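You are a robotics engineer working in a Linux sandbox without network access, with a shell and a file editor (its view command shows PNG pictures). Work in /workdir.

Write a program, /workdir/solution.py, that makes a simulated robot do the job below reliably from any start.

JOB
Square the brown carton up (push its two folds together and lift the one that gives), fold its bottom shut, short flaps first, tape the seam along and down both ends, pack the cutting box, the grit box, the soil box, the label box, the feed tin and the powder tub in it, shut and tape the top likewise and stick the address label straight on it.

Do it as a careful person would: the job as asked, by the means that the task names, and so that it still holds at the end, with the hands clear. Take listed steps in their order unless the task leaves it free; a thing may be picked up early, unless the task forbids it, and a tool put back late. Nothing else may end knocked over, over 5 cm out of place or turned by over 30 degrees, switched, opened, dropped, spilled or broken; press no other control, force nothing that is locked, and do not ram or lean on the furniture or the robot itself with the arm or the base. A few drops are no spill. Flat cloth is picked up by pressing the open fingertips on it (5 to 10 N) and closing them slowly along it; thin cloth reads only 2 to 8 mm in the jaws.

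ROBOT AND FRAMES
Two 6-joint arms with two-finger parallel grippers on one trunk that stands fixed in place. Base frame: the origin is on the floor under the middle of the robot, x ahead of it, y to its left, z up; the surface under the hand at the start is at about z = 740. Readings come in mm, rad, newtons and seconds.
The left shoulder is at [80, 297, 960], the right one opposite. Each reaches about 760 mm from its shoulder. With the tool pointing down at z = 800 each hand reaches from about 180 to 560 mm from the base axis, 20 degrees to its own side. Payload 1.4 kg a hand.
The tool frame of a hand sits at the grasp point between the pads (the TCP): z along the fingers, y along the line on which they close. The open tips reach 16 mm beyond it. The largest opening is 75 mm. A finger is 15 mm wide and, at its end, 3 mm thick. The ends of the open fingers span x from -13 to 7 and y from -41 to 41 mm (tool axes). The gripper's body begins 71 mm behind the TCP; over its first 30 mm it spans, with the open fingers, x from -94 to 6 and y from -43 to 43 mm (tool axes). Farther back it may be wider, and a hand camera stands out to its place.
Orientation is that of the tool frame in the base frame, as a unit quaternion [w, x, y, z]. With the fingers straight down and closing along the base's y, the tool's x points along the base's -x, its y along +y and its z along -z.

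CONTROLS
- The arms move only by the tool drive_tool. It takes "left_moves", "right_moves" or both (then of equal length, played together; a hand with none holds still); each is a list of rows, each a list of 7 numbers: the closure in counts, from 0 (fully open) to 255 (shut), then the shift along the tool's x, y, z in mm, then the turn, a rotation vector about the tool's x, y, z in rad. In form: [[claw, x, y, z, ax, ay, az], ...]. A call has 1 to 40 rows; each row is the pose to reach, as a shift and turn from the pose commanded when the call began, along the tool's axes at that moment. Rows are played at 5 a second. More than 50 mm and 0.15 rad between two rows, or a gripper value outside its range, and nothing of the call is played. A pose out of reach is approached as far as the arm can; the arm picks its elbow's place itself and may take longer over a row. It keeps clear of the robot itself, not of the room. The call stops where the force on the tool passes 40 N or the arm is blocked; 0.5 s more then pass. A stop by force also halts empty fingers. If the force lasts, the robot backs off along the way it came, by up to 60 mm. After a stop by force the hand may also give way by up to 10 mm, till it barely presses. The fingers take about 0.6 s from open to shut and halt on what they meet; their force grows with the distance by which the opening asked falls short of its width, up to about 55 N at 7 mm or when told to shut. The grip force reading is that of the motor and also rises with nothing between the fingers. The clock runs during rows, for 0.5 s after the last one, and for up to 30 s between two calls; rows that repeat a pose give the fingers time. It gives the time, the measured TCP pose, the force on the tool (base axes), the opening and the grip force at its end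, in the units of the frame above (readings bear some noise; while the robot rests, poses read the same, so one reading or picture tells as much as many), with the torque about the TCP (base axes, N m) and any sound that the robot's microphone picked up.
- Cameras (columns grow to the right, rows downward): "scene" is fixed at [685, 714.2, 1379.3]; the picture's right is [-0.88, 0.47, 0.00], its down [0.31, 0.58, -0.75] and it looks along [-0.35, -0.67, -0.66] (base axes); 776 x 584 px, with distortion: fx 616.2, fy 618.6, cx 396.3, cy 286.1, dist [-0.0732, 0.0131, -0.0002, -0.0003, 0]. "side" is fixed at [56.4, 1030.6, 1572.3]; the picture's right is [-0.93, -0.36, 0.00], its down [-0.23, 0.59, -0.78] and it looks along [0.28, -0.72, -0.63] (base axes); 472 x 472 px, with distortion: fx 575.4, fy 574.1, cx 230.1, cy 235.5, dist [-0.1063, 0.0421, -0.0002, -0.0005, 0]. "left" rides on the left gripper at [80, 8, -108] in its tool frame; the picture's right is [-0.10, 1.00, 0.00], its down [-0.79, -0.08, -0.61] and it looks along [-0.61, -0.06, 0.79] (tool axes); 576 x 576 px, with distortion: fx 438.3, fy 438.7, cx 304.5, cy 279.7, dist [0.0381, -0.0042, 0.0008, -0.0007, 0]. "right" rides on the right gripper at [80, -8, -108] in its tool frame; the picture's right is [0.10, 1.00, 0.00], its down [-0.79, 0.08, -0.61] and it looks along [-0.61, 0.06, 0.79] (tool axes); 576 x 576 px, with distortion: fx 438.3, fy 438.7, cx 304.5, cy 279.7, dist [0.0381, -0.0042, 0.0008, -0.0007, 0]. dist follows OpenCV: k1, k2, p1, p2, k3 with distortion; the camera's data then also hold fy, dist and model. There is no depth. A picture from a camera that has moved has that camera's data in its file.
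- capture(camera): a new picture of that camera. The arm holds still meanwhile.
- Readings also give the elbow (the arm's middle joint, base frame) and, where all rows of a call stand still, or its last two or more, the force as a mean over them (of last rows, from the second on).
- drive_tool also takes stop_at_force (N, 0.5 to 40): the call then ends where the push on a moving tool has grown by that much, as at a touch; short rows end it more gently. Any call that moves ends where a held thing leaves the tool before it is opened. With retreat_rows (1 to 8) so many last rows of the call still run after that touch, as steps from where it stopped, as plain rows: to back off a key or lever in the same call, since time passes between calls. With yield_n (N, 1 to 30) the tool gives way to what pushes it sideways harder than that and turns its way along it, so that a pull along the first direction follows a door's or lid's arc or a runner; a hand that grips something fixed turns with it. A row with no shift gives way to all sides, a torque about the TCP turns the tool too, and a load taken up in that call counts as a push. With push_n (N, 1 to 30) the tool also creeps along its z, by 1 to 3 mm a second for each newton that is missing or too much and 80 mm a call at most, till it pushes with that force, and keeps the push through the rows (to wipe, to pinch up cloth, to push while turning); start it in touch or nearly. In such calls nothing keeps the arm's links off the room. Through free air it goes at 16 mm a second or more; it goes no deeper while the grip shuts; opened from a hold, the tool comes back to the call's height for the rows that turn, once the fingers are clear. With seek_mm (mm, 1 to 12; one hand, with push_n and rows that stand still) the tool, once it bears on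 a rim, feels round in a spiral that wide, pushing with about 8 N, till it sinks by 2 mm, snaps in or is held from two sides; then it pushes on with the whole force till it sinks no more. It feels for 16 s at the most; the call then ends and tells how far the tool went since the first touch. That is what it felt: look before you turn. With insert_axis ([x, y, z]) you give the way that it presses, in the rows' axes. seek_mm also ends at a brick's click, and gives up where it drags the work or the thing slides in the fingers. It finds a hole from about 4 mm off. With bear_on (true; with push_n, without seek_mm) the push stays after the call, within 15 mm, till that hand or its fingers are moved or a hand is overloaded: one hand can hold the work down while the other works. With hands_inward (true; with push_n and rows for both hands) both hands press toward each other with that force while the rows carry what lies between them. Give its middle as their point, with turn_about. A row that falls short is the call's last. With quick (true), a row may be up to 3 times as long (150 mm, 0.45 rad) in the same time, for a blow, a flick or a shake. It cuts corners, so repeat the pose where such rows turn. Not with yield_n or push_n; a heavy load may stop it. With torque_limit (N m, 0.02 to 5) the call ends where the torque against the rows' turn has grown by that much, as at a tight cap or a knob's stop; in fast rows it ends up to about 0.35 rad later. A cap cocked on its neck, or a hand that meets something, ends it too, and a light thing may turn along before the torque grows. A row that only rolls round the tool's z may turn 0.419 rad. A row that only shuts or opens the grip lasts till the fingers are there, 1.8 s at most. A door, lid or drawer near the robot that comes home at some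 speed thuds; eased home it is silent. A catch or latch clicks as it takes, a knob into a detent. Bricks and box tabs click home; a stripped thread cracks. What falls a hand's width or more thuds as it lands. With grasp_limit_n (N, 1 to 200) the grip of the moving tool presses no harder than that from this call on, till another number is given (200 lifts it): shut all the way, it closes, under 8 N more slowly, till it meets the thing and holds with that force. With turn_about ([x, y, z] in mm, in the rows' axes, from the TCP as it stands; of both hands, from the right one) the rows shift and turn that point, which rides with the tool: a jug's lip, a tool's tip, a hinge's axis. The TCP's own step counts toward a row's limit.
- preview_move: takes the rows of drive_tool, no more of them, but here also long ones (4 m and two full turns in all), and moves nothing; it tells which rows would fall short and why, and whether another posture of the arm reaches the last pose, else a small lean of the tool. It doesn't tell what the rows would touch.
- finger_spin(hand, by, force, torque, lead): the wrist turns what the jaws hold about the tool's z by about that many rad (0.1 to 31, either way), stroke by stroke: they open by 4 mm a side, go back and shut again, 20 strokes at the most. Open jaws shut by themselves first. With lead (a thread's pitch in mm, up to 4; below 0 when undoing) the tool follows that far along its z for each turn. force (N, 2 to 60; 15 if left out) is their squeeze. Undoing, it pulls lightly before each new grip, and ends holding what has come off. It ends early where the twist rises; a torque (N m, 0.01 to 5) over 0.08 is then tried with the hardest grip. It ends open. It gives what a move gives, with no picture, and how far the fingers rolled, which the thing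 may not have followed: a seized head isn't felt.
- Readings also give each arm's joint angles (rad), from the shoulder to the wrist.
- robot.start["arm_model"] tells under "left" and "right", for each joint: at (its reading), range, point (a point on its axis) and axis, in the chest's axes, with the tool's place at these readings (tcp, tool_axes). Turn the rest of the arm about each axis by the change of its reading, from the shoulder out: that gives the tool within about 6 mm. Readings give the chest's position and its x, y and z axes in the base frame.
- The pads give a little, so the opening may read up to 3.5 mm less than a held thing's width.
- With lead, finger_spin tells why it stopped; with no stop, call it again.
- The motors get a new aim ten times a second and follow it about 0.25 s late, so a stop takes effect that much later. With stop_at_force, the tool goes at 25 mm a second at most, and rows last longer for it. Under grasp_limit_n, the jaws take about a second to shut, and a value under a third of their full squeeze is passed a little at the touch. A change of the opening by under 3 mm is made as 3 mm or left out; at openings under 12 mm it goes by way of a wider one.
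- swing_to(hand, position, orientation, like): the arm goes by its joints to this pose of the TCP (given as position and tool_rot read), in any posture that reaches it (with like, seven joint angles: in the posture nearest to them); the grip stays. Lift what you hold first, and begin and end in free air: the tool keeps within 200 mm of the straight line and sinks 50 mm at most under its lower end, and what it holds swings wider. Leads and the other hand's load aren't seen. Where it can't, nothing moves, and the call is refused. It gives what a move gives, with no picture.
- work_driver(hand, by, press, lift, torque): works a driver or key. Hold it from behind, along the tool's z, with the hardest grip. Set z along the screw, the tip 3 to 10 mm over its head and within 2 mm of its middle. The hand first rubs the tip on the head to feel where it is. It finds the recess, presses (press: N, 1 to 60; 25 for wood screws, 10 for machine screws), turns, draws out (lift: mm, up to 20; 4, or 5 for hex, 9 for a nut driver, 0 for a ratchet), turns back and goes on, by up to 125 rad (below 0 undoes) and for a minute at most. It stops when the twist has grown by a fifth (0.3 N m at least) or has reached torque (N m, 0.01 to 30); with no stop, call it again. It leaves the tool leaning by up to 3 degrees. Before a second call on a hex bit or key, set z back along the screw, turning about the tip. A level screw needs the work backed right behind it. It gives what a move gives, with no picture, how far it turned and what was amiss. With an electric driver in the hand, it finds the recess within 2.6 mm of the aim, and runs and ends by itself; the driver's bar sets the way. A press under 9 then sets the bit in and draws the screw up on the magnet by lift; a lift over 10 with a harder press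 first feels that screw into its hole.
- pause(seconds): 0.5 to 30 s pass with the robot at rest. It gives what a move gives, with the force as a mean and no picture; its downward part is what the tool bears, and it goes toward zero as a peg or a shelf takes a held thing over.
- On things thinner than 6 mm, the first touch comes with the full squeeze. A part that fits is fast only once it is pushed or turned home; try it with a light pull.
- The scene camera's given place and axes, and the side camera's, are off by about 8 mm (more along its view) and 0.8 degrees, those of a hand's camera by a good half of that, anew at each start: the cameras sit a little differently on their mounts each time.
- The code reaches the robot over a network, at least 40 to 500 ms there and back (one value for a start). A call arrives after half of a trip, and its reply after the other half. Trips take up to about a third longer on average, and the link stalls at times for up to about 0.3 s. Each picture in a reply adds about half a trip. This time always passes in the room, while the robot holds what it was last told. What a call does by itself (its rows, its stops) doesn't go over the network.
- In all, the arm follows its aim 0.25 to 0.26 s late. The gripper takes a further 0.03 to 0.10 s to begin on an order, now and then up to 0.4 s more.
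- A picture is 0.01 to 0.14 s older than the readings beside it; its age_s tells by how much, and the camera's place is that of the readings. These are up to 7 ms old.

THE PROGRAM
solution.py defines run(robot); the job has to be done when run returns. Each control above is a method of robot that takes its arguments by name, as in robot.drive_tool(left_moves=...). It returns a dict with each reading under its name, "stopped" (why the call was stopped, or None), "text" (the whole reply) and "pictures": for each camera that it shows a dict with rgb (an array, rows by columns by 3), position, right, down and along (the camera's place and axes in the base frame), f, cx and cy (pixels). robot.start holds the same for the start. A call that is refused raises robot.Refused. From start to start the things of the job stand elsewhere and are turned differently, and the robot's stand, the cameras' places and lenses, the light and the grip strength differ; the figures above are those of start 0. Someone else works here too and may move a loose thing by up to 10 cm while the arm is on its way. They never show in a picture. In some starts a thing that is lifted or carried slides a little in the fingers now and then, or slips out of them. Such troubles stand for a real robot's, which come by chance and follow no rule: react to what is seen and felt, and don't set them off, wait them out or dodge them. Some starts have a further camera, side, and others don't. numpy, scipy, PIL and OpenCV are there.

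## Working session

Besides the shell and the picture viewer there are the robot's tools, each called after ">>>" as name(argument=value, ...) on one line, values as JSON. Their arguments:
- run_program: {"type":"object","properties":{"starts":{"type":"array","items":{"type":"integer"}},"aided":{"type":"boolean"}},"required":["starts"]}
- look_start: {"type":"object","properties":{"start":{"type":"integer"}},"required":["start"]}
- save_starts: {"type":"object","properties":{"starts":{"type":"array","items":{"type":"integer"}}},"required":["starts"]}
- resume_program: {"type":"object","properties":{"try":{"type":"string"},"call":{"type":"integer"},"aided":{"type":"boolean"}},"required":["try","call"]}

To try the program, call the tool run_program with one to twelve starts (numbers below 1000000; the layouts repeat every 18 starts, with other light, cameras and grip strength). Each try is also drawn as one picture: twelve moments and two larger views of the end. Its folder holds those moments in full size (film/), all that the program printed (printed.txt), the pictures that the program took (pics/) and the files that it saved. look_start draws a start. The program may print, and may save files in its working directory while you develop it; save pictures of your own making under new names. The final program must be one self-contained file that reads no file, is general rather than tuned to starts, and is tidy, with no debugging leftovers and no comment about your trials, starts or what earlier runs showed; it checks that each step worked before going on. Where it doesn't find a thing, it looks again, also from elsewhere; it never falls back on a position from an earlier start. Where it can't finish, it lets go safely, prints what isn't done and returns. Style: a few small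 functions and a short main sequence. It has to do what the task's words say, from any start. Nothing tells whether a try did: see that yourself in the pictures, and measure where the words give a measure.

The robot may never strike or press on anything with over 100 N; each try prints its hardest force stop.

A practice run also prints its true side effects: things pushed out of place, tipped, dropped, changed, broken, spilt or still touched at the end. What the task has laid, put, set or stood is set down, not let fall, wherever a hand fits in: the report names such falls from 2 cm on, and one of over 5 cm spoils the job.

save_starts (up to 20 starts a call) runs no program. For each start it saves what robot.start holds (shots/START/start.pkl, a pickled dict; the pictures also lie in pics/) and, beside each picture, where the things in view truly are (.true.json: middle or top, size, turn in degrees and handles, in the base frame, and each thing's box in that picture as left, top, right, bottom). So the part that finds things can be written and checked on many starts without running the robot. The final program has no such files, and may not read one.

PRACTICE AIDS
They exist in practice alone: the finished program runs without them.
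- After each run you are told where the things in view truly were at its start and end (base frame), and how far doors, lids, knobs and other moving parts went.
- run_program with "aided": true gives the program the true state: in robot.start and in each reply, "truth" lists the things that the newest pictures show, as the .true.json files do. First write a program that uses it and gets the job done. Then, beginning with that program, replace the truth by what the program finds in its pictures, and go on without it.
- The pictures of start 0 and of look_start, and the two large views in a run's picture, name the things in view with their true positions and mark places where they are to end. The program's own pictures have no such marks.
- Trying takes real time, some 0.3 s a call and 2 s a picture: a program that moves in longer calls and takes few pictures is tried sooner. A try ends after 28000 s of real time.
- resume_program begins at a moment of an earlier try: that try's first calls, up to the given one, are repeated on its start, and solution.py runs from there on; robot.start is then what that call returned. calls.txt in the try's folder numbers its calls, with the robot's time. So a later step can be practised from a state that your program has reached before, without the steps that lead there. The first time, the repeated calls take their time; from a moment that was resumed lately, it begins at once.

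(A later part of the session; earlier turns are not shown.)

>>> run_program(starts=[68,69,70,71,72,73], aided=true)

```text
start 68: the program ran to its end; ended at 1420 s after 797 calls; force stops 0; side effects: none; picture: runs/168_start68/film.png
truly, at the start (base frame, mm): brown carton middle [450.0, -80.0, 742.0], turned -115.0 degrees; cutting box middle [500.0, 267.0, 760.0], turned 136.0 degrees; brown carton inside top [409.0, -61.0, 828.0], turned -115.0 degrees; grit box middle [385.0, 111.0, 759.0], turned 7.0 degrees; soil box middle [600.0, 132.0, 760.0], turned -26.0 degrees; label box middle [392.0, 239.0, 752.0], turned -100.0 degrees; feed tin middle [655.0, 296.0, 759.0], turned -164.0 degrees; powder tub middle [497.0, 120.0, 760.0], turned 174.0 degrees; address label middle [646.0, -308.0, 815.0], turned -84.0 degrees; brown carton back bottom flap middle [293.0, -195.0, 752.0], turned to 0.0 degrees (shut 90.0, open 0.0); brown carton right bottom flap middle [282.0, -229.0, 745.0], turned to -0.0 degrees (shut 90.0, open 0.0); brown carton front bottom flap middle [364.0, -41.0, 742.0], turned to 0.0 degrees (shut 90.0, open 0.0); brown carton back wall middle [379.0, -234.0, 752.0], turned to 178.0 degrees (shut 90.0, open 0.0); brown carton left bottom flap middle [382.0, -11.0, 749.0], turned to 0.0 degrees (shut 90.0, open 0.0); brown carton left wall middle [464.0, -48.0, 749.0], turned to 2.0 degrees (shut 90.0, open 0.0); brown carton back top flap middle [464.0, -273.0, 752.0], turned to 0.0 degrees (shut 90.0, open 0.0)
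truly, at the end (base frame, mm): brown carton middle [492.0, 18.0, 792.0], turned -84.0 degrees; address label middle [449.0, 14.0, 846.0], turned 7.0 degrees; brown carton left top flap middle [398.0, 87.0, 839.0], turned to 90.0 degrees (shut 90.0, open 0.0); brown carton left wall middle [393.0, 130.0, 792.0], turned to 89.9 degrees (shut 90.0, open 0.0); brown carton right top flap middle [414.0, -69.0, 839.0], turned to 90.0 degrees (shut 90.0, open 0.0); brown carton right wall middle [418.0, -112.0, 792.0], turned to 89.9 degrees (shut 90.0, open 0.0); brown carton back top flap middle [363.0, 4.0, 843.0], turned to 90.0 degrees (shut 90.0, open 0.0); brown carton back wall middle [320.0, 0.0, 792.0], turned to 90.1 degrees (shut 90.0, open 0.0); brown carton front top flap middle [449.0, 14.0, 843.0], turned to 90.2 degrees (shut 90.0, open 0.0)
truly, parts that move: brown carton back bottom flap turns from 90 (shut) to 0 (open) degrees: 0 at the start, -2.5 to 90.5 on the way, 90 at the end; brown carton right bottom flap turns from 90 (shut) to 0 (open) degrees: -0 at the start, -0 to 154.7 on the way, 89.7 at the end; brown carton front bottom flap turns from 90 (shut) to 0 (open) degrees: 0 at the start, -2.9 to 90.5 on the way, 90 at the end; brown carton back wall turns from 90 (shut) to 0 (open) degrees: 178 at the start, 45 to 178 on the way, 90.1 at the end; brown carton left bottom flap turns from 90 (shut) to 0 (open) degrees: 0 at the start, 0 to 158.2 on the way, 89.8 at the end; brown carton left wall turns from 90 (shut) to 0 (open) degrees: 2 at the start, 2 to 102.4 on the way, 89.9 at the end; brown carton back top flap turns from 90 (shut) to 0 (open) degrees: 0 at the start, 0 to 90.3 on the way, 90 at the end; brown carton front top flap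 turns from 90 (shut) to 0 (open) degrees: 0 at the start, -1.3 to 90.3 on the way, 90.2 at the end

start 69: the program ran to its end; ended at 1258 s after 685 calls; force stops 0; side effects: none; picture: runs/168_start69/film.png
truly, at the start (base frame, mm): brown carton middle [325.0, -85.0, 742.0], turned -90.0 degrees; cutting box middle [220.0, 153.0, 760.0], turned -153.0 degrees; brown carton inside top [280.0, -85.0, 828.0], turned -90.0 degrees; grit box middle [236.0, 296.0, 759.0], turned -2.0 degrees; soil box middle [360.0, 317.0, 760.0], turned 106.0 degrees; label box middle [360.0, 82.0, 752.0], turned 8.0 degrees; feed tin middle [453.0, 202.0, 759.0], turned 36.0 degrees; powder tub middle [509.0, -31.0, 760.0], turned 129.0 degrees; address label middle [550.0, -310.0, 815.0], turned -90.0 degrees; brown carton left wall middle [325.0, -50.0, 749.0], turned to 2.0 degrees (shut 90.0, open 0.0); brown carton front bottom flap middle [231.0, -85.0, 742.0], turned to 0.0 degrees (shut 90.0, open 0.0); brown carton back wall middle [325.0, -255.0, 752.0], turned to 178.0 degrees (shut 90.0, open 0.0); brown carton left bottom flap middle [235.0, -50.0, 749.0], turned to 0.0 degrees (shut 90.0, open 0.0); brown carton front top flap middle [419.0, -85.0, 742.0], turned to 0.0 degrees (shut 90.0, open 0.0); brown carton left top flap middle [415.0, -50.0, 749.0], turned to 0.0 degrees (shut 90.0, open 0.0); brown carton back bottom flap middle [231.0, -255.0, 752.0], turned to 0.0 degrees (shut 90.0, open 0.0)
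truly, at the end (base frame, mm): brown carton middle [481.0, 33.0, 792.0], turned -84.0 degrees; address label middle [436.0, 30.0, 845.0], turned 5.0 degrees; brown carton left top flap middle [386.0, 105.0, 839.0], turned to 89.9 degrees (shut 90.0, open 0.0); brown carton left wall middle [383.0, 148.0, 792.0], turned to 91.4 degrees (shut 90.0, open 0.0); green tape gun middle [357.0, -513.0, 769.0], turned 10.0 degrees; brown carton right top flap middle [404.0, -52.0, 839.0], turned to 89.9 degrees (shut 90.0, open 0.0); brown carton right wall middle [406.0, -95.0, 792.0], turned to 91.4 degrees (shut 90.0, open 0.0); brown carton back top flap middle [351.0, 25.0, 843.0], turned to 90.0 degrees (shut 90.0, open 0.0); brown carton back wall middle [308.0, 20.0, 792.0], turned to 88.6 degrees (shut 90.0, open 0.0); brown carton front top flap middle [438.0, 29.0, 843.0], turned to 90.2 degrees (shut 90.0, open 0.0); label feeder middle [576.0, -310.0, 777.0], turned -90.0 degrees
truly, parts that move: brown carton left wall turns from 90 (shut) to 0 (open) degrees: 2 at the start, 2 to 99.6 on the way, 91.4 at the end; brown carton front bottom flap turns from 90 (shut) to 0 (open) degrees: 0 at the start, 0 to 90.3 on the way, 90 at the end; brown carton back wall turns from 90 (shut) to 0 (open) degrees: 178 at the start, 45 to 178 on the way, 88.6 at the end; brown carton left bottom flap turns from 90 (shut) to 0 (open) degrees: 0 at the start, 0 to 153.2 on the way, 89.7 at the end; brown carton front top flap turns from 90 (shut) to 0 (open) degrees: 0 at the start, 0 to 90.3 on the way, 90.2 at the end; brown carton left top flap turns from 90 (shut) to 0 (open) degrees: 0 at the start, -6.3 to 114.4 on the way, 89.9 at the end; brown carton back bottom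 flap turns from 90 (shut) to 0 (open) degrees: 0 at the start, 0 to 90.3 on the way, 90 at the end; brown carton back top flap turns from 90 (shut) to 0 (open) degrees: 0 at the start, -1.2 to 90.3 on the way, 90 at the end

start 70: the program ran to its end; ended at 1400 s after 696 calls; force stops 1, the hardest at 40 N; side effects: none; picture: runs/168_start70/film.png
truly, at the start (base frame, mm): brown carton middle [407.0, -55.0, 742.0], turned -95.0 degrees; cutting box middle [327.0, 344.0, 760.0], turned 97.0 degrees; brown carton inside top [362.0, -52.0, 828.0], turned -95.0 degrees; grit box middle [462.0, 359.0, 759.0], turned -156.0 degrees; soil box middle [606.0, 184.0, 760.0], turned -119.0 degrees; label box middle [333.0, 255.0, 752.0], turned -6.0 degrees; feed tin middle [567.0, 306.0, 759.0], turned 162.0 degrees; powder tub middle [623.0, -40.0, 760.0], turned -163.0 degrees; address label middle [650.0, -260.0, 815.0], turned -90.0 degrees; brown carton front bottom flap middle [313.0, -47.0, 742.0], turned to 0.0 degrees (shut 90.0, open 0.0); brown carton left bottom flap middle [320.0, -13.0, 749.0], turned to 0.0 degrees (shut 90.0, open 0.0); brown carton back bottom flap middle [299.0, -217.0, 752.0], turned to 0.0 degrees (shut 90.0, open 0.0); brown carton left wall middle [410.0, -20.0, 749.0], turned to 2.0 degrees (shut 90.0, open 0.0); brown carton back wall middle [392.0, -225.0, 752.0], turned to 178.0 degrees (shut 90.0, open 0.0); brown carton front top flap middle [500.0, -63.0, 742.0], turned to 0.0 degrees (shut 90.0, open 0.0); brown carton left top flap middle [499.0, -28.0, 749.0], turned to 0.0 degrees (shut 90.0, open 0.0)
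truly, at the end (base frame, mm): brown carton middle [480.0, 33.0, 792.0], turned -82.0 degrees; address label middle [434.0, 31.0, 845.0], turned 8.0 degrees; brown carton left top flap middle [381.0, 102.0, 839.0], turned to 89.9 degrees (shut 90.0, open 0.0); brown carton left wall middle [377.0, 145.0, 792.0], turned to 91.9 degrees (shut 90.0, open 0.0); green tape gun middle [457.0, -461.0, 769.0], turned 10.0 degrees; brown carton right top flap middle [405.0, -53.0, 839.0], turned to 89.9 degrees (shut 90.0, open 0.0); brown carton right wall middle [409.0, -96.0, 792.0], turned to 91.9 degrees (shut 90.0, open 0.0); brown carton back top flap middle [350.0, 21.0, 843.0], turned to 89.9 degrees (shut 90.0, open 0.0); brown carton front top flap middle [437.0, 28.0, 843.0], turned to 90.2 degrees (shut 90.0, open 0.0); brown carton back wall middle [307.0, 16.0, 792.0], turned to 88.1 degrees (shut 90.0, open 0.0)
truly, parts that move: brown carton front bottom flap turns from 90 (shut) to 0 (open) degrees: 0 at the start, 0 to 90.3 on the way, 90 at the end; brown carton left bottom flap turns from 90 (shut) to 0 (open) degrees: 0 at the start, 0 to 156.1 on the way, 89.7 at the end; brown carton back bottom flap turns from 90 (shut) to 0 (open) degrees: 0 at the start, 0 to 90.4 on the way, 90 at the end; brown carton left wall turns from 90 (shut) to 0 (open) degrees: 2 at the start, 2 to 135 on the way, 91.9 at the end; brown carton back wall turns from 90 (shut) to 0 (open) degrees: 178 at the start, 45 to 178 on the way, 88.1 at the end; brown carton front top flap turns from 90 (shut) to 0 (open) degrees: 0 at the start, 0 to 90.3 on the way, 90.2 at the end; brown carton left top flap turns from 90 (shut) to 0 (open) degrees: 0 at the start, -1.5 to 125.9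 on the way, 89.9 at the end; brown carton right bottom flap turns from 90 (shut) to 0 (open) degrees: -0 at the start, -0 to 149.3 on the way, 89.7 at the end

start 71: the program ran to its end; ended at 1672 s after 838 calls; force stops 0; side effects: none; picture: runs/168_start71/film.png
truly, at the start (base frame, mm): brown carton middle [415.0, 95.0, 742.0], turned -90.0 degrees; cutting box middle [236.0, 433.0, 760.0], turned -103.0 degrees; brown carton inside top [370.0, 96.0, 828.0], turned -90.0 degrees; grit box middle [309.0, 307.0, 759.0], turned -97.0 degrees; soil box middle [366.0, 438.0, 760.0], turned 56.0 degrees; label box middle [417.0, 323.0, 752.0], turned 128.0 degrees; feed tin middle [512.0, 347.0, 759.0], turned -120.0 degrees; powder tub middle [513.0, 461.0, 760.0], turned 161.0 degrees; address label middle [667.0, -128.0, 815.0], turned -83.0 degrees; brown carton back bottom flap middle [320.0, -74.0, 752.0], turned to 0.0 degrees (shut 90.0, open 0.0); brown carton front bottom flap middle [321.0, 96.0, 742.0], turned to 0.0 degrees (shut 90.0, open 0.0); brown carton left bottom flap middle [325.0, 131.0, 749.0], turned to 0.0 degrees (shut 90.0, open 0.0); brown carton right bottom flap middle [324.0, -109.0, 745.0], turned to -0.0 degrees (shut 90.0, open 0.0); brown carton back wall middle [414.0, -74.0, 752.0], turned to 178.0 degrees (shut 90.0, open 0.0); brown carton left wall middle [415.0, 131.0, 749.0], turned to 2.0 degrees (shut 90.0, open 0.0); brown carton back top flap middle [508.0, -75.0, 752.0], turned to 0.0 degrees (shut 90.0, open 0.0)
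truly, at the end (base frame, mm): brown carton middle [475.0, 91.0, 792.0], turned -75.0 degrees; address label middle [428.0, 82.0, 845.0], turned 15.0 degrees; brown carton left top flap middle [369.0, 147.0, 839.0], turned to 90.0 degrees (shut 90.0, open 0.0); brown carton left wall middle [359.0, 189.0, 792.0], turned to 91.6 degrees (shut 90.0, open 0.0); green tape gun middle [396.0, -306.0, 769.0], turned 16.0 degrees; brown carton back top flap middle [347.0, 63.0, 843.0], turned to 89.9 degrees (shut 90.0, open 0.0); brown carton front top flap middle [433.0, 80.0, 843.0], turned to 90.2 degrees (shut 90.0, open 0.0); brown carton back wall middle [305.0, 52.0, 792.0], turned to 88.4 degrees (shut 90.0, open 0.0); brown carton right wall middle [421.0, -47.0, 792.0], turned to 91.6 degrees (shut 90.0, open 0.0); brown carton right top flap middle [411.0, -5.0, 839.0], turned to 90.0 degrees (shut 90.0, open 0.0)
truly, parts that move: brown carton back bottom flap turns from 90 (shut) to 0 (open) degrees: 0 at the start, -1.5 to 90.4 on the way, 90 at the end; brown carton front bottom flap turns from 90 (shut) to 0 (open) degrees: 0 at the start, -2.1 to 90.4 on the way, 90 at the end; brown carton left bottom flap turns from 90 (shut) to 0 (open) degrees: 0 at the start, 0 to 157.2 on the way, 89.7 at the end; brown carton right bottom flap turns from 90 (shut) to 0 (open) degrees: -0 at the start, -0 to 150.9 on the way, 89.7 at the end; brown carton back wall turns from 90 (shut) to 0 (open) degrees: 178 at the start, 45 to 178 on the way, 88.4 at the end; brown carton left wall turns from 90 (shut) to 0 (open) degrees: 2 at the start, 2 to 135 on the way, 91.6 at the end; brown carton back top flap turns from 90 (shut) to 0 (open) degrees: 0 at the start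, -0.3 to 90.3 on the way, 89.9 at the end; brown carton right wall turns from 90 (shut) to 0 (open) degrees: 2 at the start, 2 to 92.1 on the way, 91.6 at the end

start 72: the program ran to its end; ended at 1405 s after 686 calls; force stops 0; side effects: none; picture: runs/168_start72/film.png
truly, at the start (base frame, mm): brown carton middle [429.0, 21.0, 742.0], turned -90.0 degrees; cutting box middle [272.0, 385.0, 760.0], turned 95.0 degrees; brown carton inside top [384.0, 21.0, 828.0], turned -90.0 degrees; grit box middle [316.0, 240.0, 759.0], turned 174.0 degrees; soil box middle [412.0, 363.0, 760.0], turned -18.0 degrees; label box middle [443.0, 209.0, 752.0], turned 26.0 degrees; feed tin middle [526.0, 367.0, 759.0], turned 14.0 degrees; powder tub middle [561.0, 184.0, 760.0], turned 93.0 degrees; address label middle [611.0, -191.0, 815.0], turned -98.0 degrees; brown carton front bottom flap middle [335.0, 22.0, 742.0], turned to 0.0 degrees (shut 90.0, open 0.0); brown carton left bottom flap middle [339.0, 57.0, 749.0], turned to 0.0 degrees (shut 90.0, open 0.0); brown carton back bottom flap middle [334.0, -148.0, 752.0], turned to 0.0 degrees (shut 90.0, open 0.0); brown carton left wall middle [429.0, 56.0, 749.0], turned to 2.0 degrees (shut 90.0, open 0.0); brown carton back wall middle [428.0, -149.0, 752.0], turned to 178.0 degrees (shut 90.0, open 0.0); brown carton left top flap middle [519.0, 56.0, 749.0], turned to 0.0 degrees (shut 90.0, open 0.0); brown carton front top flap middle [523.0, 21.0, 742.0], turned to 0.0 degrees (shut 90.0, open 0.0)
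truly, at the end (base frame, mm): brown carton middle [457.0, 87.0, 792.0], turned -76.0 degrees; address label middle [412.0, 80.0, 845.0], turned 14.0 degrees; brown carton left top flap middle [352.0, 145.0, 839.0], turned to 90.0 degrees (shut 90.0, open 0.0); brown carton left wall middle [343.0, 187.0, 792.0], turned to 92.1 degrees (shut 90.0, open 0.0); green tape gun middle [396.0, -443.0, 769.0], turned 19.0 degrees; brown carton back top flap middle [329.0, 62.0, 843.0], turned to 89.9 degrees (shut 90.0, open 0.0); brown carton front top flap middle [415.0, 76.0, 843.0], turned to 90.2 degrees (shut 90.0, open 0.0); brown carton back wall middle [287.0, 52.0, 792.0], turned to 87.9 degrees (shut 90.0, open 0.0); brown carton right wall middle [400.0, -49.0, 792.0], turned to 92.1 degrees (shut 90.0, open 0.0); brown carton right top flap middle [392.0, -7.0, 839.0], turned to 90.0 degrees (shut 90.0, open 0.0)
truly, parts that move: brown carton front bottom flap turns from 90 (shut) to 0 (open) degrees: 0 at the start, -7.6 to 90.4 on the way, 90 at the end; brown carton left bottom flap turns from 90 (shut) to 0 (open) degrees: 0 at the start, 0 to 157.6 on the way, 89.7 at the end; brown carton back bottom flap turns from 90 (shut) to 0 (open) degrees: 0 at the start, -5.4 to 90.4 on the way, 90 at the end; brown carton left wall turns from 90 (shut) to 0 (open) degrees: 2 at the start, 2 to 102.8 on the way, 92.1 at the end; brown carton back wall turns from 90 (shut) to 0 (open) degrees: 178 at the start, 45 to 178 on the way, 87.9 at the end; brown carton left top flap turns from 90 (shut) to 0 (open) degrees: 0 at the start, -1.5 to 125.8 on the way, 90 at the end; brown carton front top flap turns from 90 (shut) to 0 (open) degrees: 0 at the start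, 0 to 90.3 on the way, 90.2 at the end; brown carton right bottom flap turns from 90 (shut) to 0 (open) degrees: -0 at the start, -0 to 155.1 on the way, 89.7 at the end

start 73: the program ran to its end; ended at 1365 s after 680 calls; force stops 0; side effects: none; picture: runs/168_start73/film.png
truly, at the start (base frame, mm): brown carton middle [340.0, 21.0, 742.0], turned -86.0 degrees; cutting box middle [280.0, 230.0, 760.0], turned -137.0 degrees; brown carton inside top [295.0, 18.0, 828.0], turned -86.0 degrees; grit box middle [399.0, 218.0, 759.0], turned 176.0 degrees; soil box middle [258.0, 367.0, 760.0], turned 91.0 degrees; label box middle [406.0, 402.0, 752.0], turned 10.0 degrees; feed tin middle [525.0, 59.0, 759.0], turned 119.0 degrees; powder tub middle [551.0, -21.0, 760.0], turned -118.0 degrees; address label middle [698.0, -201.0, 815.0], turned -100.0 degrees; brown carton front bottom flap middle [246.0, 15.0, 742.0], turned to 0.0 degrees (shut 90.0, open 0.0); brown carton left bottom flap middle [248.0, 50.0, 749.0], turned to 0.0 degrees (shut 90.0, open 0.0); brown carton back bottom flap middle [257.0, -155.0, 752.0], turned to 0.0 degrees (shut 90.0, open 0.0); brown carton left wall middle [337.0, 56.0, 749.0], turned to 2.0 degrees (shut 90.0, open 0.0); brown carton back wall middle [350.0, -149.0, 752.0], turned to 178.0 degrees (shut 90.0, open 0.0); brown carton front top flap middle [433.0, 27.0, 742.0], turned to 0.0 degrees (shut 90.0, open 0.0); brown carton left top flap middle [427.0, 61.0, 749.0], turned to 0.0 degrees (shut 90.0, open 0.0)
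truly, at the end (base frame, mm): brown carton middle [462.0, 5.0, 792.0], turned -92.0 degrees; address label middle [417.0, 7.0, 845.0], turned 0.0 degrees; brown carton left top flap middle [378.0, 86.0, 839.0], turned to 89.9 degrees (shut 90.0, open 0.0); brown carton left wall middle [379.0, 129.0, 792.0], turned to 89.4 degrees (shut 90.0, open 0.0); brown carton right top flap middle [373.0, -72.0, 839.0], turned to 89.9 degrees (shut 90.0, open 0.0); brown carton right wall middle [372.0, -115.0, 792.0], turned to 89.4 degrees (shut 90.0, open 0.0); brown carton back top flap middle [332.0, 7.0, 843.0], turned to 89.9 degrees (shut 90.0, open 0.0); green tape gun middle [506.0, -371.0, 769.0], turned 3.0 degrees; brown carton left bottom flap middle [378.0, 86.0, 745.0], turned to 89.7 degrees (shut 90.0, open 0.0); brown carton back wall middle [289.0, 9.0, 792.0], turned to 90.6 degrees (shut 90.0, open 0.0); brown carton front top flap middle [419.0, 6.0, 843.0], turned to 90.2 degrees (shut 90.0, open 0.0)
truly, parts that move: brown carton front bottom flap turns from 90 (shut) to 0 (open) degrees: 0 at the start, -4.3 to 90.6 on the way, 90 at the end; brown carton left bottom flap turns from 90 (shut) to 0 (open) degrees: 0 at the start, 0 to 156.1 on the way, 89.7 at the end; brown carton back bottom flap turns from 90 (shut) to 0 (open) degrees: 0 at the start, -1.9 to 90.5 on the way, 90 at the end; brown carton left wall turns from 90 (shut) to 0 (open) degrees: 2 at the start, 2 to 135 on the way, 89.4 at the end; brown carton back wall turns from 90 (shut) to 0 (open) degrees: 178 at the start, 45 to 178 on the way, 90.6 at the end; brown carton front top flap turns from 90 (shut) to 0 (open) degrees: 0 at the start, -0.1 to 90.3 on the way, 90.2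 at the end; brown carton left top flap turns from 90 (shut) to 0 (open) degrees: 0 at the start, -2.2 to 95.3 on the way, 89.9 at the end; brown carton back top flap turns from 90 (shut) to 0 (open) degrees: 0 at the start, 0 to 90.3 on the way, 89.9 at the end
```

```bash
cd /workdir && mkdir -p /tmp/logs168 && cp dev/log* /tmp/logs168/ && python3 dev/show.py | cut -c1-1500
```

```text
c67 at 430 -60 h91 k2 | guess 0 -55 0 r1 | seen 0 0 0 r0 k0 q90/32 
=== 00-6598 ['scene', 'side'] 2 near 232 |0@68 [tape gu 70 e11 -2 -1 q15/1] |1@91 [ahead 2 -2] [ahead 34 -18] [ahead 2 -2] [ahead 34 -6] [ahead 62 -13] [ahead 88 -12] [ahead 100 6] |2@155 |3@179 tip:26 tip:10 |4@200 [T] |5@269 |6@305 [feed ti 359 e11 3 0 q25/1] soill:10 cuttl:14 gritl:13 |7@487 tip:25 <488 l-body> |8@509 tip:38 roll:41(-75 0 78) <559 l-arm> [astray left -22 5 -6 5] [T] |9@594 [tape gu 613 e12 0 -1 q17/1] |10@634 [label 1 -1 0 11 q75] [label 0 0 0 q76]
DONE  end @686 sim 1405
c67 at 340 -61 h94 k2 | guess 90 -54 0 r4 | seen 0 0 0 r0 k0 q89/32 
=== 01-1984 ['scene', 'side'] 2 near 220 |0@68 |1@121  |2@167 pinch:54 |3@189 |4@209 [T] |5@279 |6@316 soill:11 cuttl:14 gritl:11 |7@496  c515 at 418 -83 h141 k89 f[90 90 90 90 74 1 31 1] | guess -21 27 0 r2 | seen 0 1 0 r0 k-1 f[-12 1 60 0] q76/4 |8@516 [T] |9@592 |10@629 [label 4 2 -1 14 q70] [label 0 0 2 q59]
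DONE  end @680 sim 1364
c67 at 313 -170 h90 k2 | guess 117 55 0 r0 | seen 0 0 0 r0 k0 q89/32 
=== 15-6117 ['scene', 'side'] 1 near 153 |0@68 |1@103 |2@147 |3@169 |4@188  [T] |5@258 |6@296 [powder 315 e-4 7 0 q30/1] [feed ti 363 e-11 -3 0 q24/1] cuttl>:16 cuttl:11 [feel 31 32 32 31 34 35 35 32 32] gritl>:11 |7@521 |8@542 tip:21 router:15 [T] |9@617 |10@634 [label 6 3 1 12 q71] [label 0 0 0 q69]
DONE  end @685 sim 1258
c67 at 389 -138 h85 k2 | guess 41 23 0 r5 | seen 0 0 0 r0 k0 q92/32 
=== 16-7698 ['scene', 'side'] 2 near 269 |0@68 |1@88 [ahead 2 3] [ahead 34 -14] [ahead 62 -38] [ahead 2 1] [ahead 34 -4] [ahead 62 -10] [ahead 88 -11] [ahead 100 6] |2@145 |3@169 |4@189 [T] |5@260  c297 at 461 9 h144 k92 f[90 90 90 90 0 0 0 1] | guess -49 -69 0 r6 | seen 0 0 0 r0 k0 f[1 1 1 1] q78/4 |6@298 <302 stopped in row 2 (right hand): at 40 N> [powder 319 e-2 7 0 q31/1] cuttl:11 gritl:15 |7@500 |8@537 [T] |9@613 |10@647 [label 3 -3 0 12 q61] [label 1 0 -1 q69]
DONE  end @696 sim 1400
c73 at 406 7 h89 k2 | guess 24 -122 0 r1 | seen 0 0 0 r0 k0 q91/32 
=== 17--3341 ['scene', 'side'] 2 near 199 |0@74 |1@92 |2@137 c160 at 403 -63 h139 k87 f[1 1 13 1 0 0 0 0] | guess -12 13 0 r1 | seen 0 -3 0 r2 k2 f[2 -3 4 2] q66/4 |3@161 |4@181 [T] |5@251 <273 l-body> <276 l-body> c290 at 438 -7 h145 k92 f[90 90 90 90 0 0 0 1] | guess -36 -53 0 r7 | seen -1 1 0 r0 k-1 f[1 1 2 -1] q79/4 |6@291 powdl:29 [powder 311 e-3 6 0 q32/1] feedl>:19 [feed ti 406 e-7 4 0 q32/1] cuttl:14 [feel 36 37 37 36 37 37 37 37 37] gritl>:12 |7@558 tip:13 |8@578 <635 stopped in row 3 (left hand): the arm was blocked (hand on something outside)>
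Trouble: the tape gun is held up router:553 [tape 99 99 99 99 99 99 99 00] [tape 99 99 99 99 99 99 99 00] [tape 99 99 99 99 99 99 99 00] [tape 99 99 99 99 99 99 99 00] router:16 [T] |9@745 |10@781 [label f 785 e32 14 0 q18/3] [label 4 2 0 13 q71] [label 1 3 0 q71]
DONE  end @838 sim 1672
c67 at 414 -155 h66 k2 | guess 16 40 0 r24 | seen 0 0 0 r0 k0 q84/32 
=== 14--3096 ['scene', 'side'] 4 near 294 |0@68 |1@102  [ahead 2 98] c144 at 458 -74 h62 k2 | guess -45 -83 -1 r5 | seen 0 -2 -1 r0 k0 q76/4 tip:35 [ahead 2 1] [ahead 34 -3] [ahead 62 -9] [ahead 88 -13] [ahead 100 -15] c183 at 438 5 h80 k31 f[0 0 1 0 0 0 0 0] | guess -20 -142 41 r1 | seen 2 2 28 r0 k27 q22/4 c183 at 438 5 h80 k31 f[0 0 1 0 0 0 0 0] | guess -20 -142 41 r1 | seen 1 -3 -1 r0 k-1 q66/4 tip:21 [ahead 30 5] [ahead 34 6] [ahead 62 11] [ahead 88 2] [ahead 100 -1] |2@212 pinch:56 [astray left -1 0 -3 5] |3@238 |4@258 [T] |5@330 |6@368 [powder 371 e-64 -174 0 q0/1] [label b 410 e-23 -11 63 q27/1] [label b 414 e31 20 81 q15/3] soill:11 cuttl:13 [cutting 534 e15 -41 -89 q19/1] cuttl:13 gritl:13 gritl:10 |7@607 |8@627 [T] |9@706 |10@743 [label 2 0 -1 13 q72] [label 0 -2 1 q60]
DONE  end @797 sim 1420
```

```bash
cd /workdir && grep -l '=== 17' dev/log* | xargs cat | sed -n '/^8 seal/,$p' | cut -c1-3000; cat src/i_tape.py
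```

```text
8 seal @578
  c602 at 395 -56 h135 k92 f[90 90 90 90 90 90 90 90] | guess -4 4 0 r5 | seen 0 0 0 r0 k-0 f[0 0 0 0] q67/3
    [gun 3 -1 -5 0 57] [gun 2 0 0 1 69] [wall 2] roll:53(136 -57 48) roll:0(-40 0 72) <635 stopped in row 3 (left hand): the arm was blocked (hand on something outside)>
Trouble: the tape gun is held up
    router:553 <638 snap> c651(395 -56 h135 k92 f90 90 90 90) [tape 99 99 99 99 99 99 99 00] [tape 99 99 99 99 99 99 99 00] [tape 99 99 99 99 99 99 99 00] [tape 99 99 99 99 99 99 99 00] c688 [gun 3 -2 -6 0 58] [gun 1 0 0 0 69] [wall 2] roll:62(136 -57 48) roll:0(-40 0 72) [wall -1 6 rip] <727 snap> router:16 c741 [tape 99 99 99 99 99 99 99 99]
9 put_gun_back @745
    pick:0(29 0) lay:1(385 75 106) tip:4 c762 gun:0(100 0 -8 0) [tape gu 764 e3 0 2 q38/1]
10 label_carton @781
    [label f 785 e32 14 0 q18/3] pick:0(29 0) [label 4 2 0 13 q71] c831 [label 1 3 0 q71]
DONE 
  end @838 sim 1672 real 1592 cpu 205 mem 606


# ---------------------------------------------------------------- the tape gun
# Its frame lies in its middle: x from the handle toward the roller, y toward the roll and the blade, z along the roller.

ROLLER, ROLLER_AT, HANDLE = 12., A([141.5, -50.5, 0]), 23.
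GUN_WEIGHT, GUN_BALANCE = 4.7, A([26.5, -2.5, 0])
GUN_BALLS = A([(141.5, -50.5, z, 13) for z in (-17, 17)] + [(39.5 + 28 * cos(a), 7.5 + 28 * sin(a), 0, 33) for a in range(0, 360, 60)]
              + [(106.5, -38.5, 0, 28)] + [(x, -17.5, 0, 18) for x in (-88, -114, -140)])
TAPING_GRIP = pose((-45.5, -17.5, -2), turn(Y, -10) @ axes(-Z, X))
SHIFTING_WAYS = A(list(itertools.product((0, -11, -22, -33), range(-48, 33, 8), (0, 180))), float)
SHIFTING_GRIPS = pose((-63.5, -17.5, -2) + np.abs(SHIFTING_WAYS[:, :1]) / 4 * Z,
                      turn(X, SHIFTING_WAYS[:, 0]) @ turn(Y, SHIFTING_WAYS[:, 1]) @ DOWN @ turn(Z, SHIFTING_WAYS[:, 2]))


def sight_gun(rig, T, spread):
    """The gun's frame as the hand's camera sees its roll, given how far it may have slid and turned in the jaws from T."""
    arm, shot = rig.right, rig.shoot('right')

    def slid(n):
        return pose(n[..., :3], turn(Y, n[..., 3])) @ T
    numbers, quality = fit([shot], lambda n: roll_outlines(arm.T @ slid(n), 24), np.zeros(4), spread, (1, 1, 1.5, 2.5), (5, 3, 2, 1.3, 1))
    note('gun', numbers, 100 * quality)  # DEV
    if quality < .2:
        raise Failed('the tape gun does not sit in the hand as it should')
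    return slid(numbers)


def take_gun(rig, scene, grip):
    """Tells whether the right hand has got the gun."""
    arm = rig.right
    if not grasp(rig, scene, arm, GUN, grip, HANDLE, 200):
        return False
    if grip is TAPING_GRIP:
        arm.sighted = sight_gun(rig, inv(arm.hold), (5, 5, 5, 0))
    arm.load = list(np.c_[apply(inv(grip), GUN_BALLS[:, :3]), GUN_BALLS[:, 3]])
    arm.weight, arm.centre = GUN_WEIGHT, apply(inv(grip), GUN_BALANCE)
    scene.home = scene.things[GUN].T if scene.home is None else scene.home
    rig.move({arm: moved(arm.aim, 25 * Z)}, speed=60)
    return True


def check_gun(rig):
    """Allows for a gun that has slid in the jaws since it was last sighted."""
    arm, before = rig.right, rig.right.sighted
    arm.sighted = sight_gun(rig, before, (10, 0, 0, 20))
    arm.hold = arm.hold @ before @ inv(arm.sighted)
    arm.point = apply(inv(arm.hold), ROLLER_AT)


def leave_gun(rig, scene, place):
    arm, at = rig.right, place @ rig.right.hold
    arm.point = np.zeros(3)
    rig.travel(arm, moved(at, 25 * Z), scene.boxes(GUN), speed=130)
    rig.move({arm: moved(at, 3 * Z)}, speed=60)
    arm.weight, arm.load = 0, []
    rig.move({arm: moved(at, -Z)}, speed=30, rest=2)
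    let_go(rig, arm, 60)
    rig.move({arm: moved(at, -60 * at[:3, 2])})
    scene.things[GUN].T = place


def handy_place(rig, scene, zone):
    """A place outside the zone where the gun lies so that the hand can take it for taping."""
    gun, room = scene.things[GUN], scene.room(GUN)
    places = flat_pose(A(list(itertools.product(range(300, 561, 20), range(-580, -379, 20), range(10, 81, 5))), float), gun.T[2, 3])
    free = (clearance(apply(places[:, None], GUN_BALLS[:, :3]), room + zone, table=False) - GUN_BALLS[:, 3]).min(1)
    cost = (np.maximum(0, 20 - free) / 6) ** 2 + norm(pos(places) - pos(gun.T)) / 60 + apart(ori(places), ori(gun.T)) / 50
    cost += (np.maximum(0, 45 - scene.on_table(apply(places, pos(TAPING_GRIP)))) / 8) ** 2
    for poses in (places @ TAPING_GRIP, moved(places @ pose(R=turn(Z, 8)) @ TAPING_GRIP, A([20, -20, 25])), places @ SHIFTING_GRIPS[8]):
        cost += rig.strain(rig.right, poses, room, width=60, partner=False, point=np.zeros(3))
    note('cost', 'handy', cost.min())  # DEV
    return places[cost.argmin()]


def plan_gun_shift(rig, scene, place):
    """A grip on the gun and a place as far toward the given one as that grip gets it."""
    now, room, parts = scene.things[GUN].T, scene.boxes(GUN), A([1, .75, .5, .3])
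    frames, costs = between(now, place, np.r_[0, parts]), []
    for T in frames:
        poses = moved(T @ SHIFTING_GRIPS, A([0, 55])[:, None, None] * Z)
        free = (clearance(apply(T, GUN_BALLS[:, :3]), room, table=False) - GUN_BALLS[:, 3]).min()
        costs.append(reach_costs(rig, rig.right, poses, room + [box(T @ pose((40, 7, 0)), (100, 100, 44))], 60).max(0) + 30 * (free < 0))
    costs = np.maximum(costs[0], costs[1:]) + 20 * (1 - parts[:, None]) + np.abs(SHIFTING_WAYS) @ (1 / 1.5, 1 / 24, 1 / 90)
    i, k = np.unravel_index(costs.argmin(), costs.shape)
    note('cost', 'gun', costs.min(), (100 * parts[i], *SHIFTING_WAYS[k]))  # DEV
    return SHIFTING_GRIPS[k], frames[i + 1]


def shift_gun(rig, scene, place, within=20):
    for _ in range(7):
        now = scene.things[GUN].T
        if norm(pos(now) - pos(place)) < within and apart(ori(now), ori(place)) < within / 2:
            return
        grip, goal = plan_gun_shift(rig, scene, place)
        if take_gun(rig, scene, grip):
            leave_gun(rig, scene, goal)
            see_thing(rig, scene, GUN)
    raise Failed('the tape gun does not come to its place')


def draw_gun(rig, scene):
    """Takes the gun for taping, after laying it ready again if it has been moved."""
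    for _ in range(4):
        shift_gun(rig, scene, scene.handy, 28)
        if take_gun(rig, scene, TAPING_GRIP):
            return
    raise Failed('the tape gun cannot be taken')


END = LENGTH / 2 + CARD + ROLLER


def roller_path(rig, carton, *plan):
    """Hand poses for rows of the roller's place along the seam, its height over the top and the gun's slope."""
    way, (run, rise, slope) = seam_of(carton), A(plan, float).T[..., None]
    places = pos(carton.T) + run * way + (TOP + ROLLER + rise) * Z
    return pose(places, axes(np.cross(Z, way), -cos(slope) * way - sin(slope) * Z)) @ pose(-ROLLER_AT) @ rig.right.hold


def roll(rig, carton, *plan, along=0, down=0):
    """Takes the roller along a plan with a push along the seam or down, which the left hand braces."""
    left, right, way = *rig.arms, seam_of(carton)
    brace = holding(left, left.aim, along / 27 * way) * left.force.any()
    for T in roller_path(rig, carton, *plan):
        if rig.move({right: T, left: left.aim}, {right: along * way - down * Z, left: brace}, speed=45) not in HARMLESS:
            raise Failed('the tape gun is held up')


def start_tape(rig, carton):
    """Presses the tape's end on the right wall and draws it up over the edge; gives the carton where the wall was felt."""
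    way = seam_of(carton)
    for push in (5, 6.5, 8):
        roll(rig, carton, (-END - 20, -57, 84))
        rig.settle(rig.right, within=2, tries=2)
        rig.heard.clear()
        roll(rig, carton, (-END - 2, -57, 84))
        roll(rig, carton, (-END, -57, 84), along=push)
        gap = rig.right.ahead @ way
        note('wall', gap)  # DEV
        if abs(gap) > 22:
            raise Failed('the carton is not where it was seen')
        felt = carton.but(T=moved(carton.T, .7 * gap * way))
        roll(rig, felt, (-END, -30, 84), along=push)
        if 'rip' in rig.heard:
            roll(rig, felt, (-END, -14, 84), along=push)
            roll(rig, felt, (-END - 3, -6, 82), (-END - 1, 7, 80), (-END + 25, 5, 78))
            return felt
        note('no rip')  # DEV
        roll(rig, carton, (-END - 12, -30, 84))
    raise Failed('the tape does not catch')


def hand_over(rig, carton, room, slope):
    """Moves the left hand from the seam to the far flap, out of the gun's way."""
    left, way, boxes = rig.left, seam_of(carton), room + carton.panels()
    passing = roller_path(rig, carton, (30, 0, slope + 10), (80, 0, slope), (END, 4, slope), (END + 12, -57, slope))
    stages = [(pos(carton.T) + TOP * Z + 45 * way + 52 * np.cross(way, Z), -15 * Z, boxes, pointing(-Z, 35))] * 5
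    aside = fingertip_path(rig, left, stages, 1000, [rig.right.aim, *passing])[0]
    rig.move({left: [left.aim, moved(left.aim, 20 * Z)]}, {left: 0 * Z})
    left.width = 0
    rig.travel(left, moved(aside, 20 * Z), boxes)
    rig.move({left: [aside, aside]}, {left: [0 * Z, holding(left, aside)]}, speed=60)


def lay_strip(rig, carton, room):
    """Rolls tape up the right end, along the seam and down the left end. Tells whether it went in one piece."""
    left, right = rig.arms

    def easiest_of(*rows, partner):
        costs = rig.strain(right, roller_path(rig, carton, *rows), room, -6 * Z, partner=partner) + np.arange(len(rows)) / 2
        note('cost', 'roll', costs.min(), rows[costs.argmin()])  # DEV
        return rows[costs.argmin()]
    carton = start_tape(rig, carton)
    slope = easiest_of(*[(END, -57, s) for s in (36, 42, 48)], partner=False)[2]
    roll(rig, carton, (-END + 25, 0, 78), easiest_of((-40, 0, 65), (-40, 0, 72), (-45, 0, 78), (-60, 0, 78), (-75, 0, 78), partner=left.aim), down=6)
    hand_over(rig, carton, room, slope)
    roll(rig, carton, (30, 0, slope + 10), (80, 0, slope), (END - 18, 0, slope), down=6)
    roll(rig, carton, (END - 16, 4, slope), (END + 6, 5, slope), (END + 6, -26, slope))
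    roll(rig, carton, (END, -26, slope), (END, -64, slope), along=-5)
    note('wall', right.ahead @ seam_of(carton), right.ahead[2], ' '.join(rig.heard))  # DEV
    whole = 'snap' not in rig.heard
    roll(rig, carton, (END + 14, -64, slope))
    rig.move({left: [left.aim, moved(left.aim, 30 * Z + 60 * np.cross(seam_of(carton), Z))]}, {left: 0 * Z})
    roll(rig, carton, (END + 25, -40, 60), (END + 25, 60, 65))
    return whole and 'snap' in rig.heard


def tape_seam(rig, scene, carton):
    """Tapes the seam while the left hand, which bears on it, holds the carton; lays another strip if one breaks."""
    left, right = rig.arms
    hold, width, room = left.aim, left.width, scene.room(GUN)
    for _ in range(3):
        rig.travel(right, roller_path(rig, carton, (-END - 20, -57, 84))[0], room + carton.panels(), rest=1)
        check_gun(rig)
        if not left.force.any():
            left.width = width
            rig.travel(left, moved(hold, 25 * Z), room + carton.panels())
            rig.move({left: [hold, hold]}, {left: [0 * Z, holding(left, hold)]}, speed=60)
        whole = lay_strip(rig, carton, room)
        park(rig, left, scene.boxes(GUN))
        if whole:
            return
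        note('strip broke')  # DEV
    raise Failed('the tape keeps breaking')


def taped(shots, carton):
    """Whether tape lies on both sides of the seam, all along it and down both ends, wherever the pictures show these."""
    way = seam_of(carton)
    spots = [(run * way + TOP * Z, Z) for run in range(-105, 106, 42)] + [(side * (END - ROLLER) * way + (TOP - 25) * Z, side * way) for side in (-1, 1)]
    best = np.full((len(spots), 2), np.nan)
    for shot in shots:
        tape = np.where(shades(shot)[3], np.nan, colour_map(shot, 'tape'))
        for i, (spot, out) in enumerate(spots):
            points = pos(carton.T) + spot + np.outer((-8, 8), np.cross(way, Z))
            if angle(pos(shot.T) - points[0], out) < 75:
                best[i] = np.fmax(best[i], ndimage.map_coordinates(tape, shot.project(points).T[::-1], order=1, cval=np.nan))
    note('tape', np.nan_to_num(best, nan=.5), carton, shots)  # DEV
    return not (best < .4).any()


def fold_in(rig, scene):
    """Folds the short flaps of the upper end, after bending back long ones that lean into their way."""
    true_up(rig, scene)
    bring(rig, scene, 20)
    straighten_flaps(rig, scene)
    see_carton(rig, scene, [fold_short_flaps(rig, scene.carton, scene.room(), 122 if scene.packed else 150)], flaps=20)


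def tape_is_seen(rig, scene):
    """Whether the pictures just taken, and more from other sides, show the seam taped."""
    carton = scene.carton
    right_end = pos(carton.T) - LENGTH / 2 * seam_of(carton)
    shots = scene.shots + [look(rig, rig.right, right_end, 300, scene.boxes(), 120)]
    with contextlib.suppress(Failed):
        return seek(rig, scene, 'tape', pos(carton.T), lambda shots: taped(shots, carton), shots)


def seal(rig, scene):
    """Folds the long flaps of the upper end and tapes them."""
    longs = upper_flaps(scene.carton)[1]
    if scene.carton.flaps[longs].min() > 80 and tape_is_seen(rig, scene):
        return
    bring(rig, scene, 30)
    bridged = bool(scene.packed) and scene.carton.flaps[longs].max() < 25
    shut = fold_long_flaps(rig, scene.carton, scene.room(), bridged, 65 if scene.packed else 15)
    carton = see_carton(rig, scene, [shut] + [shut.folded({k: 10}) for k in longs], [rig.right], shift=40)
    if carton.flaps[longs].min() < 80:
        raise Failed('a long flap is not down')
    scene.carton = sprung = carton.folded(dict.fromkeys(longs, 48))
    draw_gun(rig, scene)
    tape_seam(rig, scene, carton)
    leave_gun(rig, scene, scene.things[GUN].T)
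    if see_carton(rig, scene, [carton, sprung]).flaps[longs].min() < 80 or not tape_is_seen(rig, scene):
        raise Failed('the seam is not taped')
```

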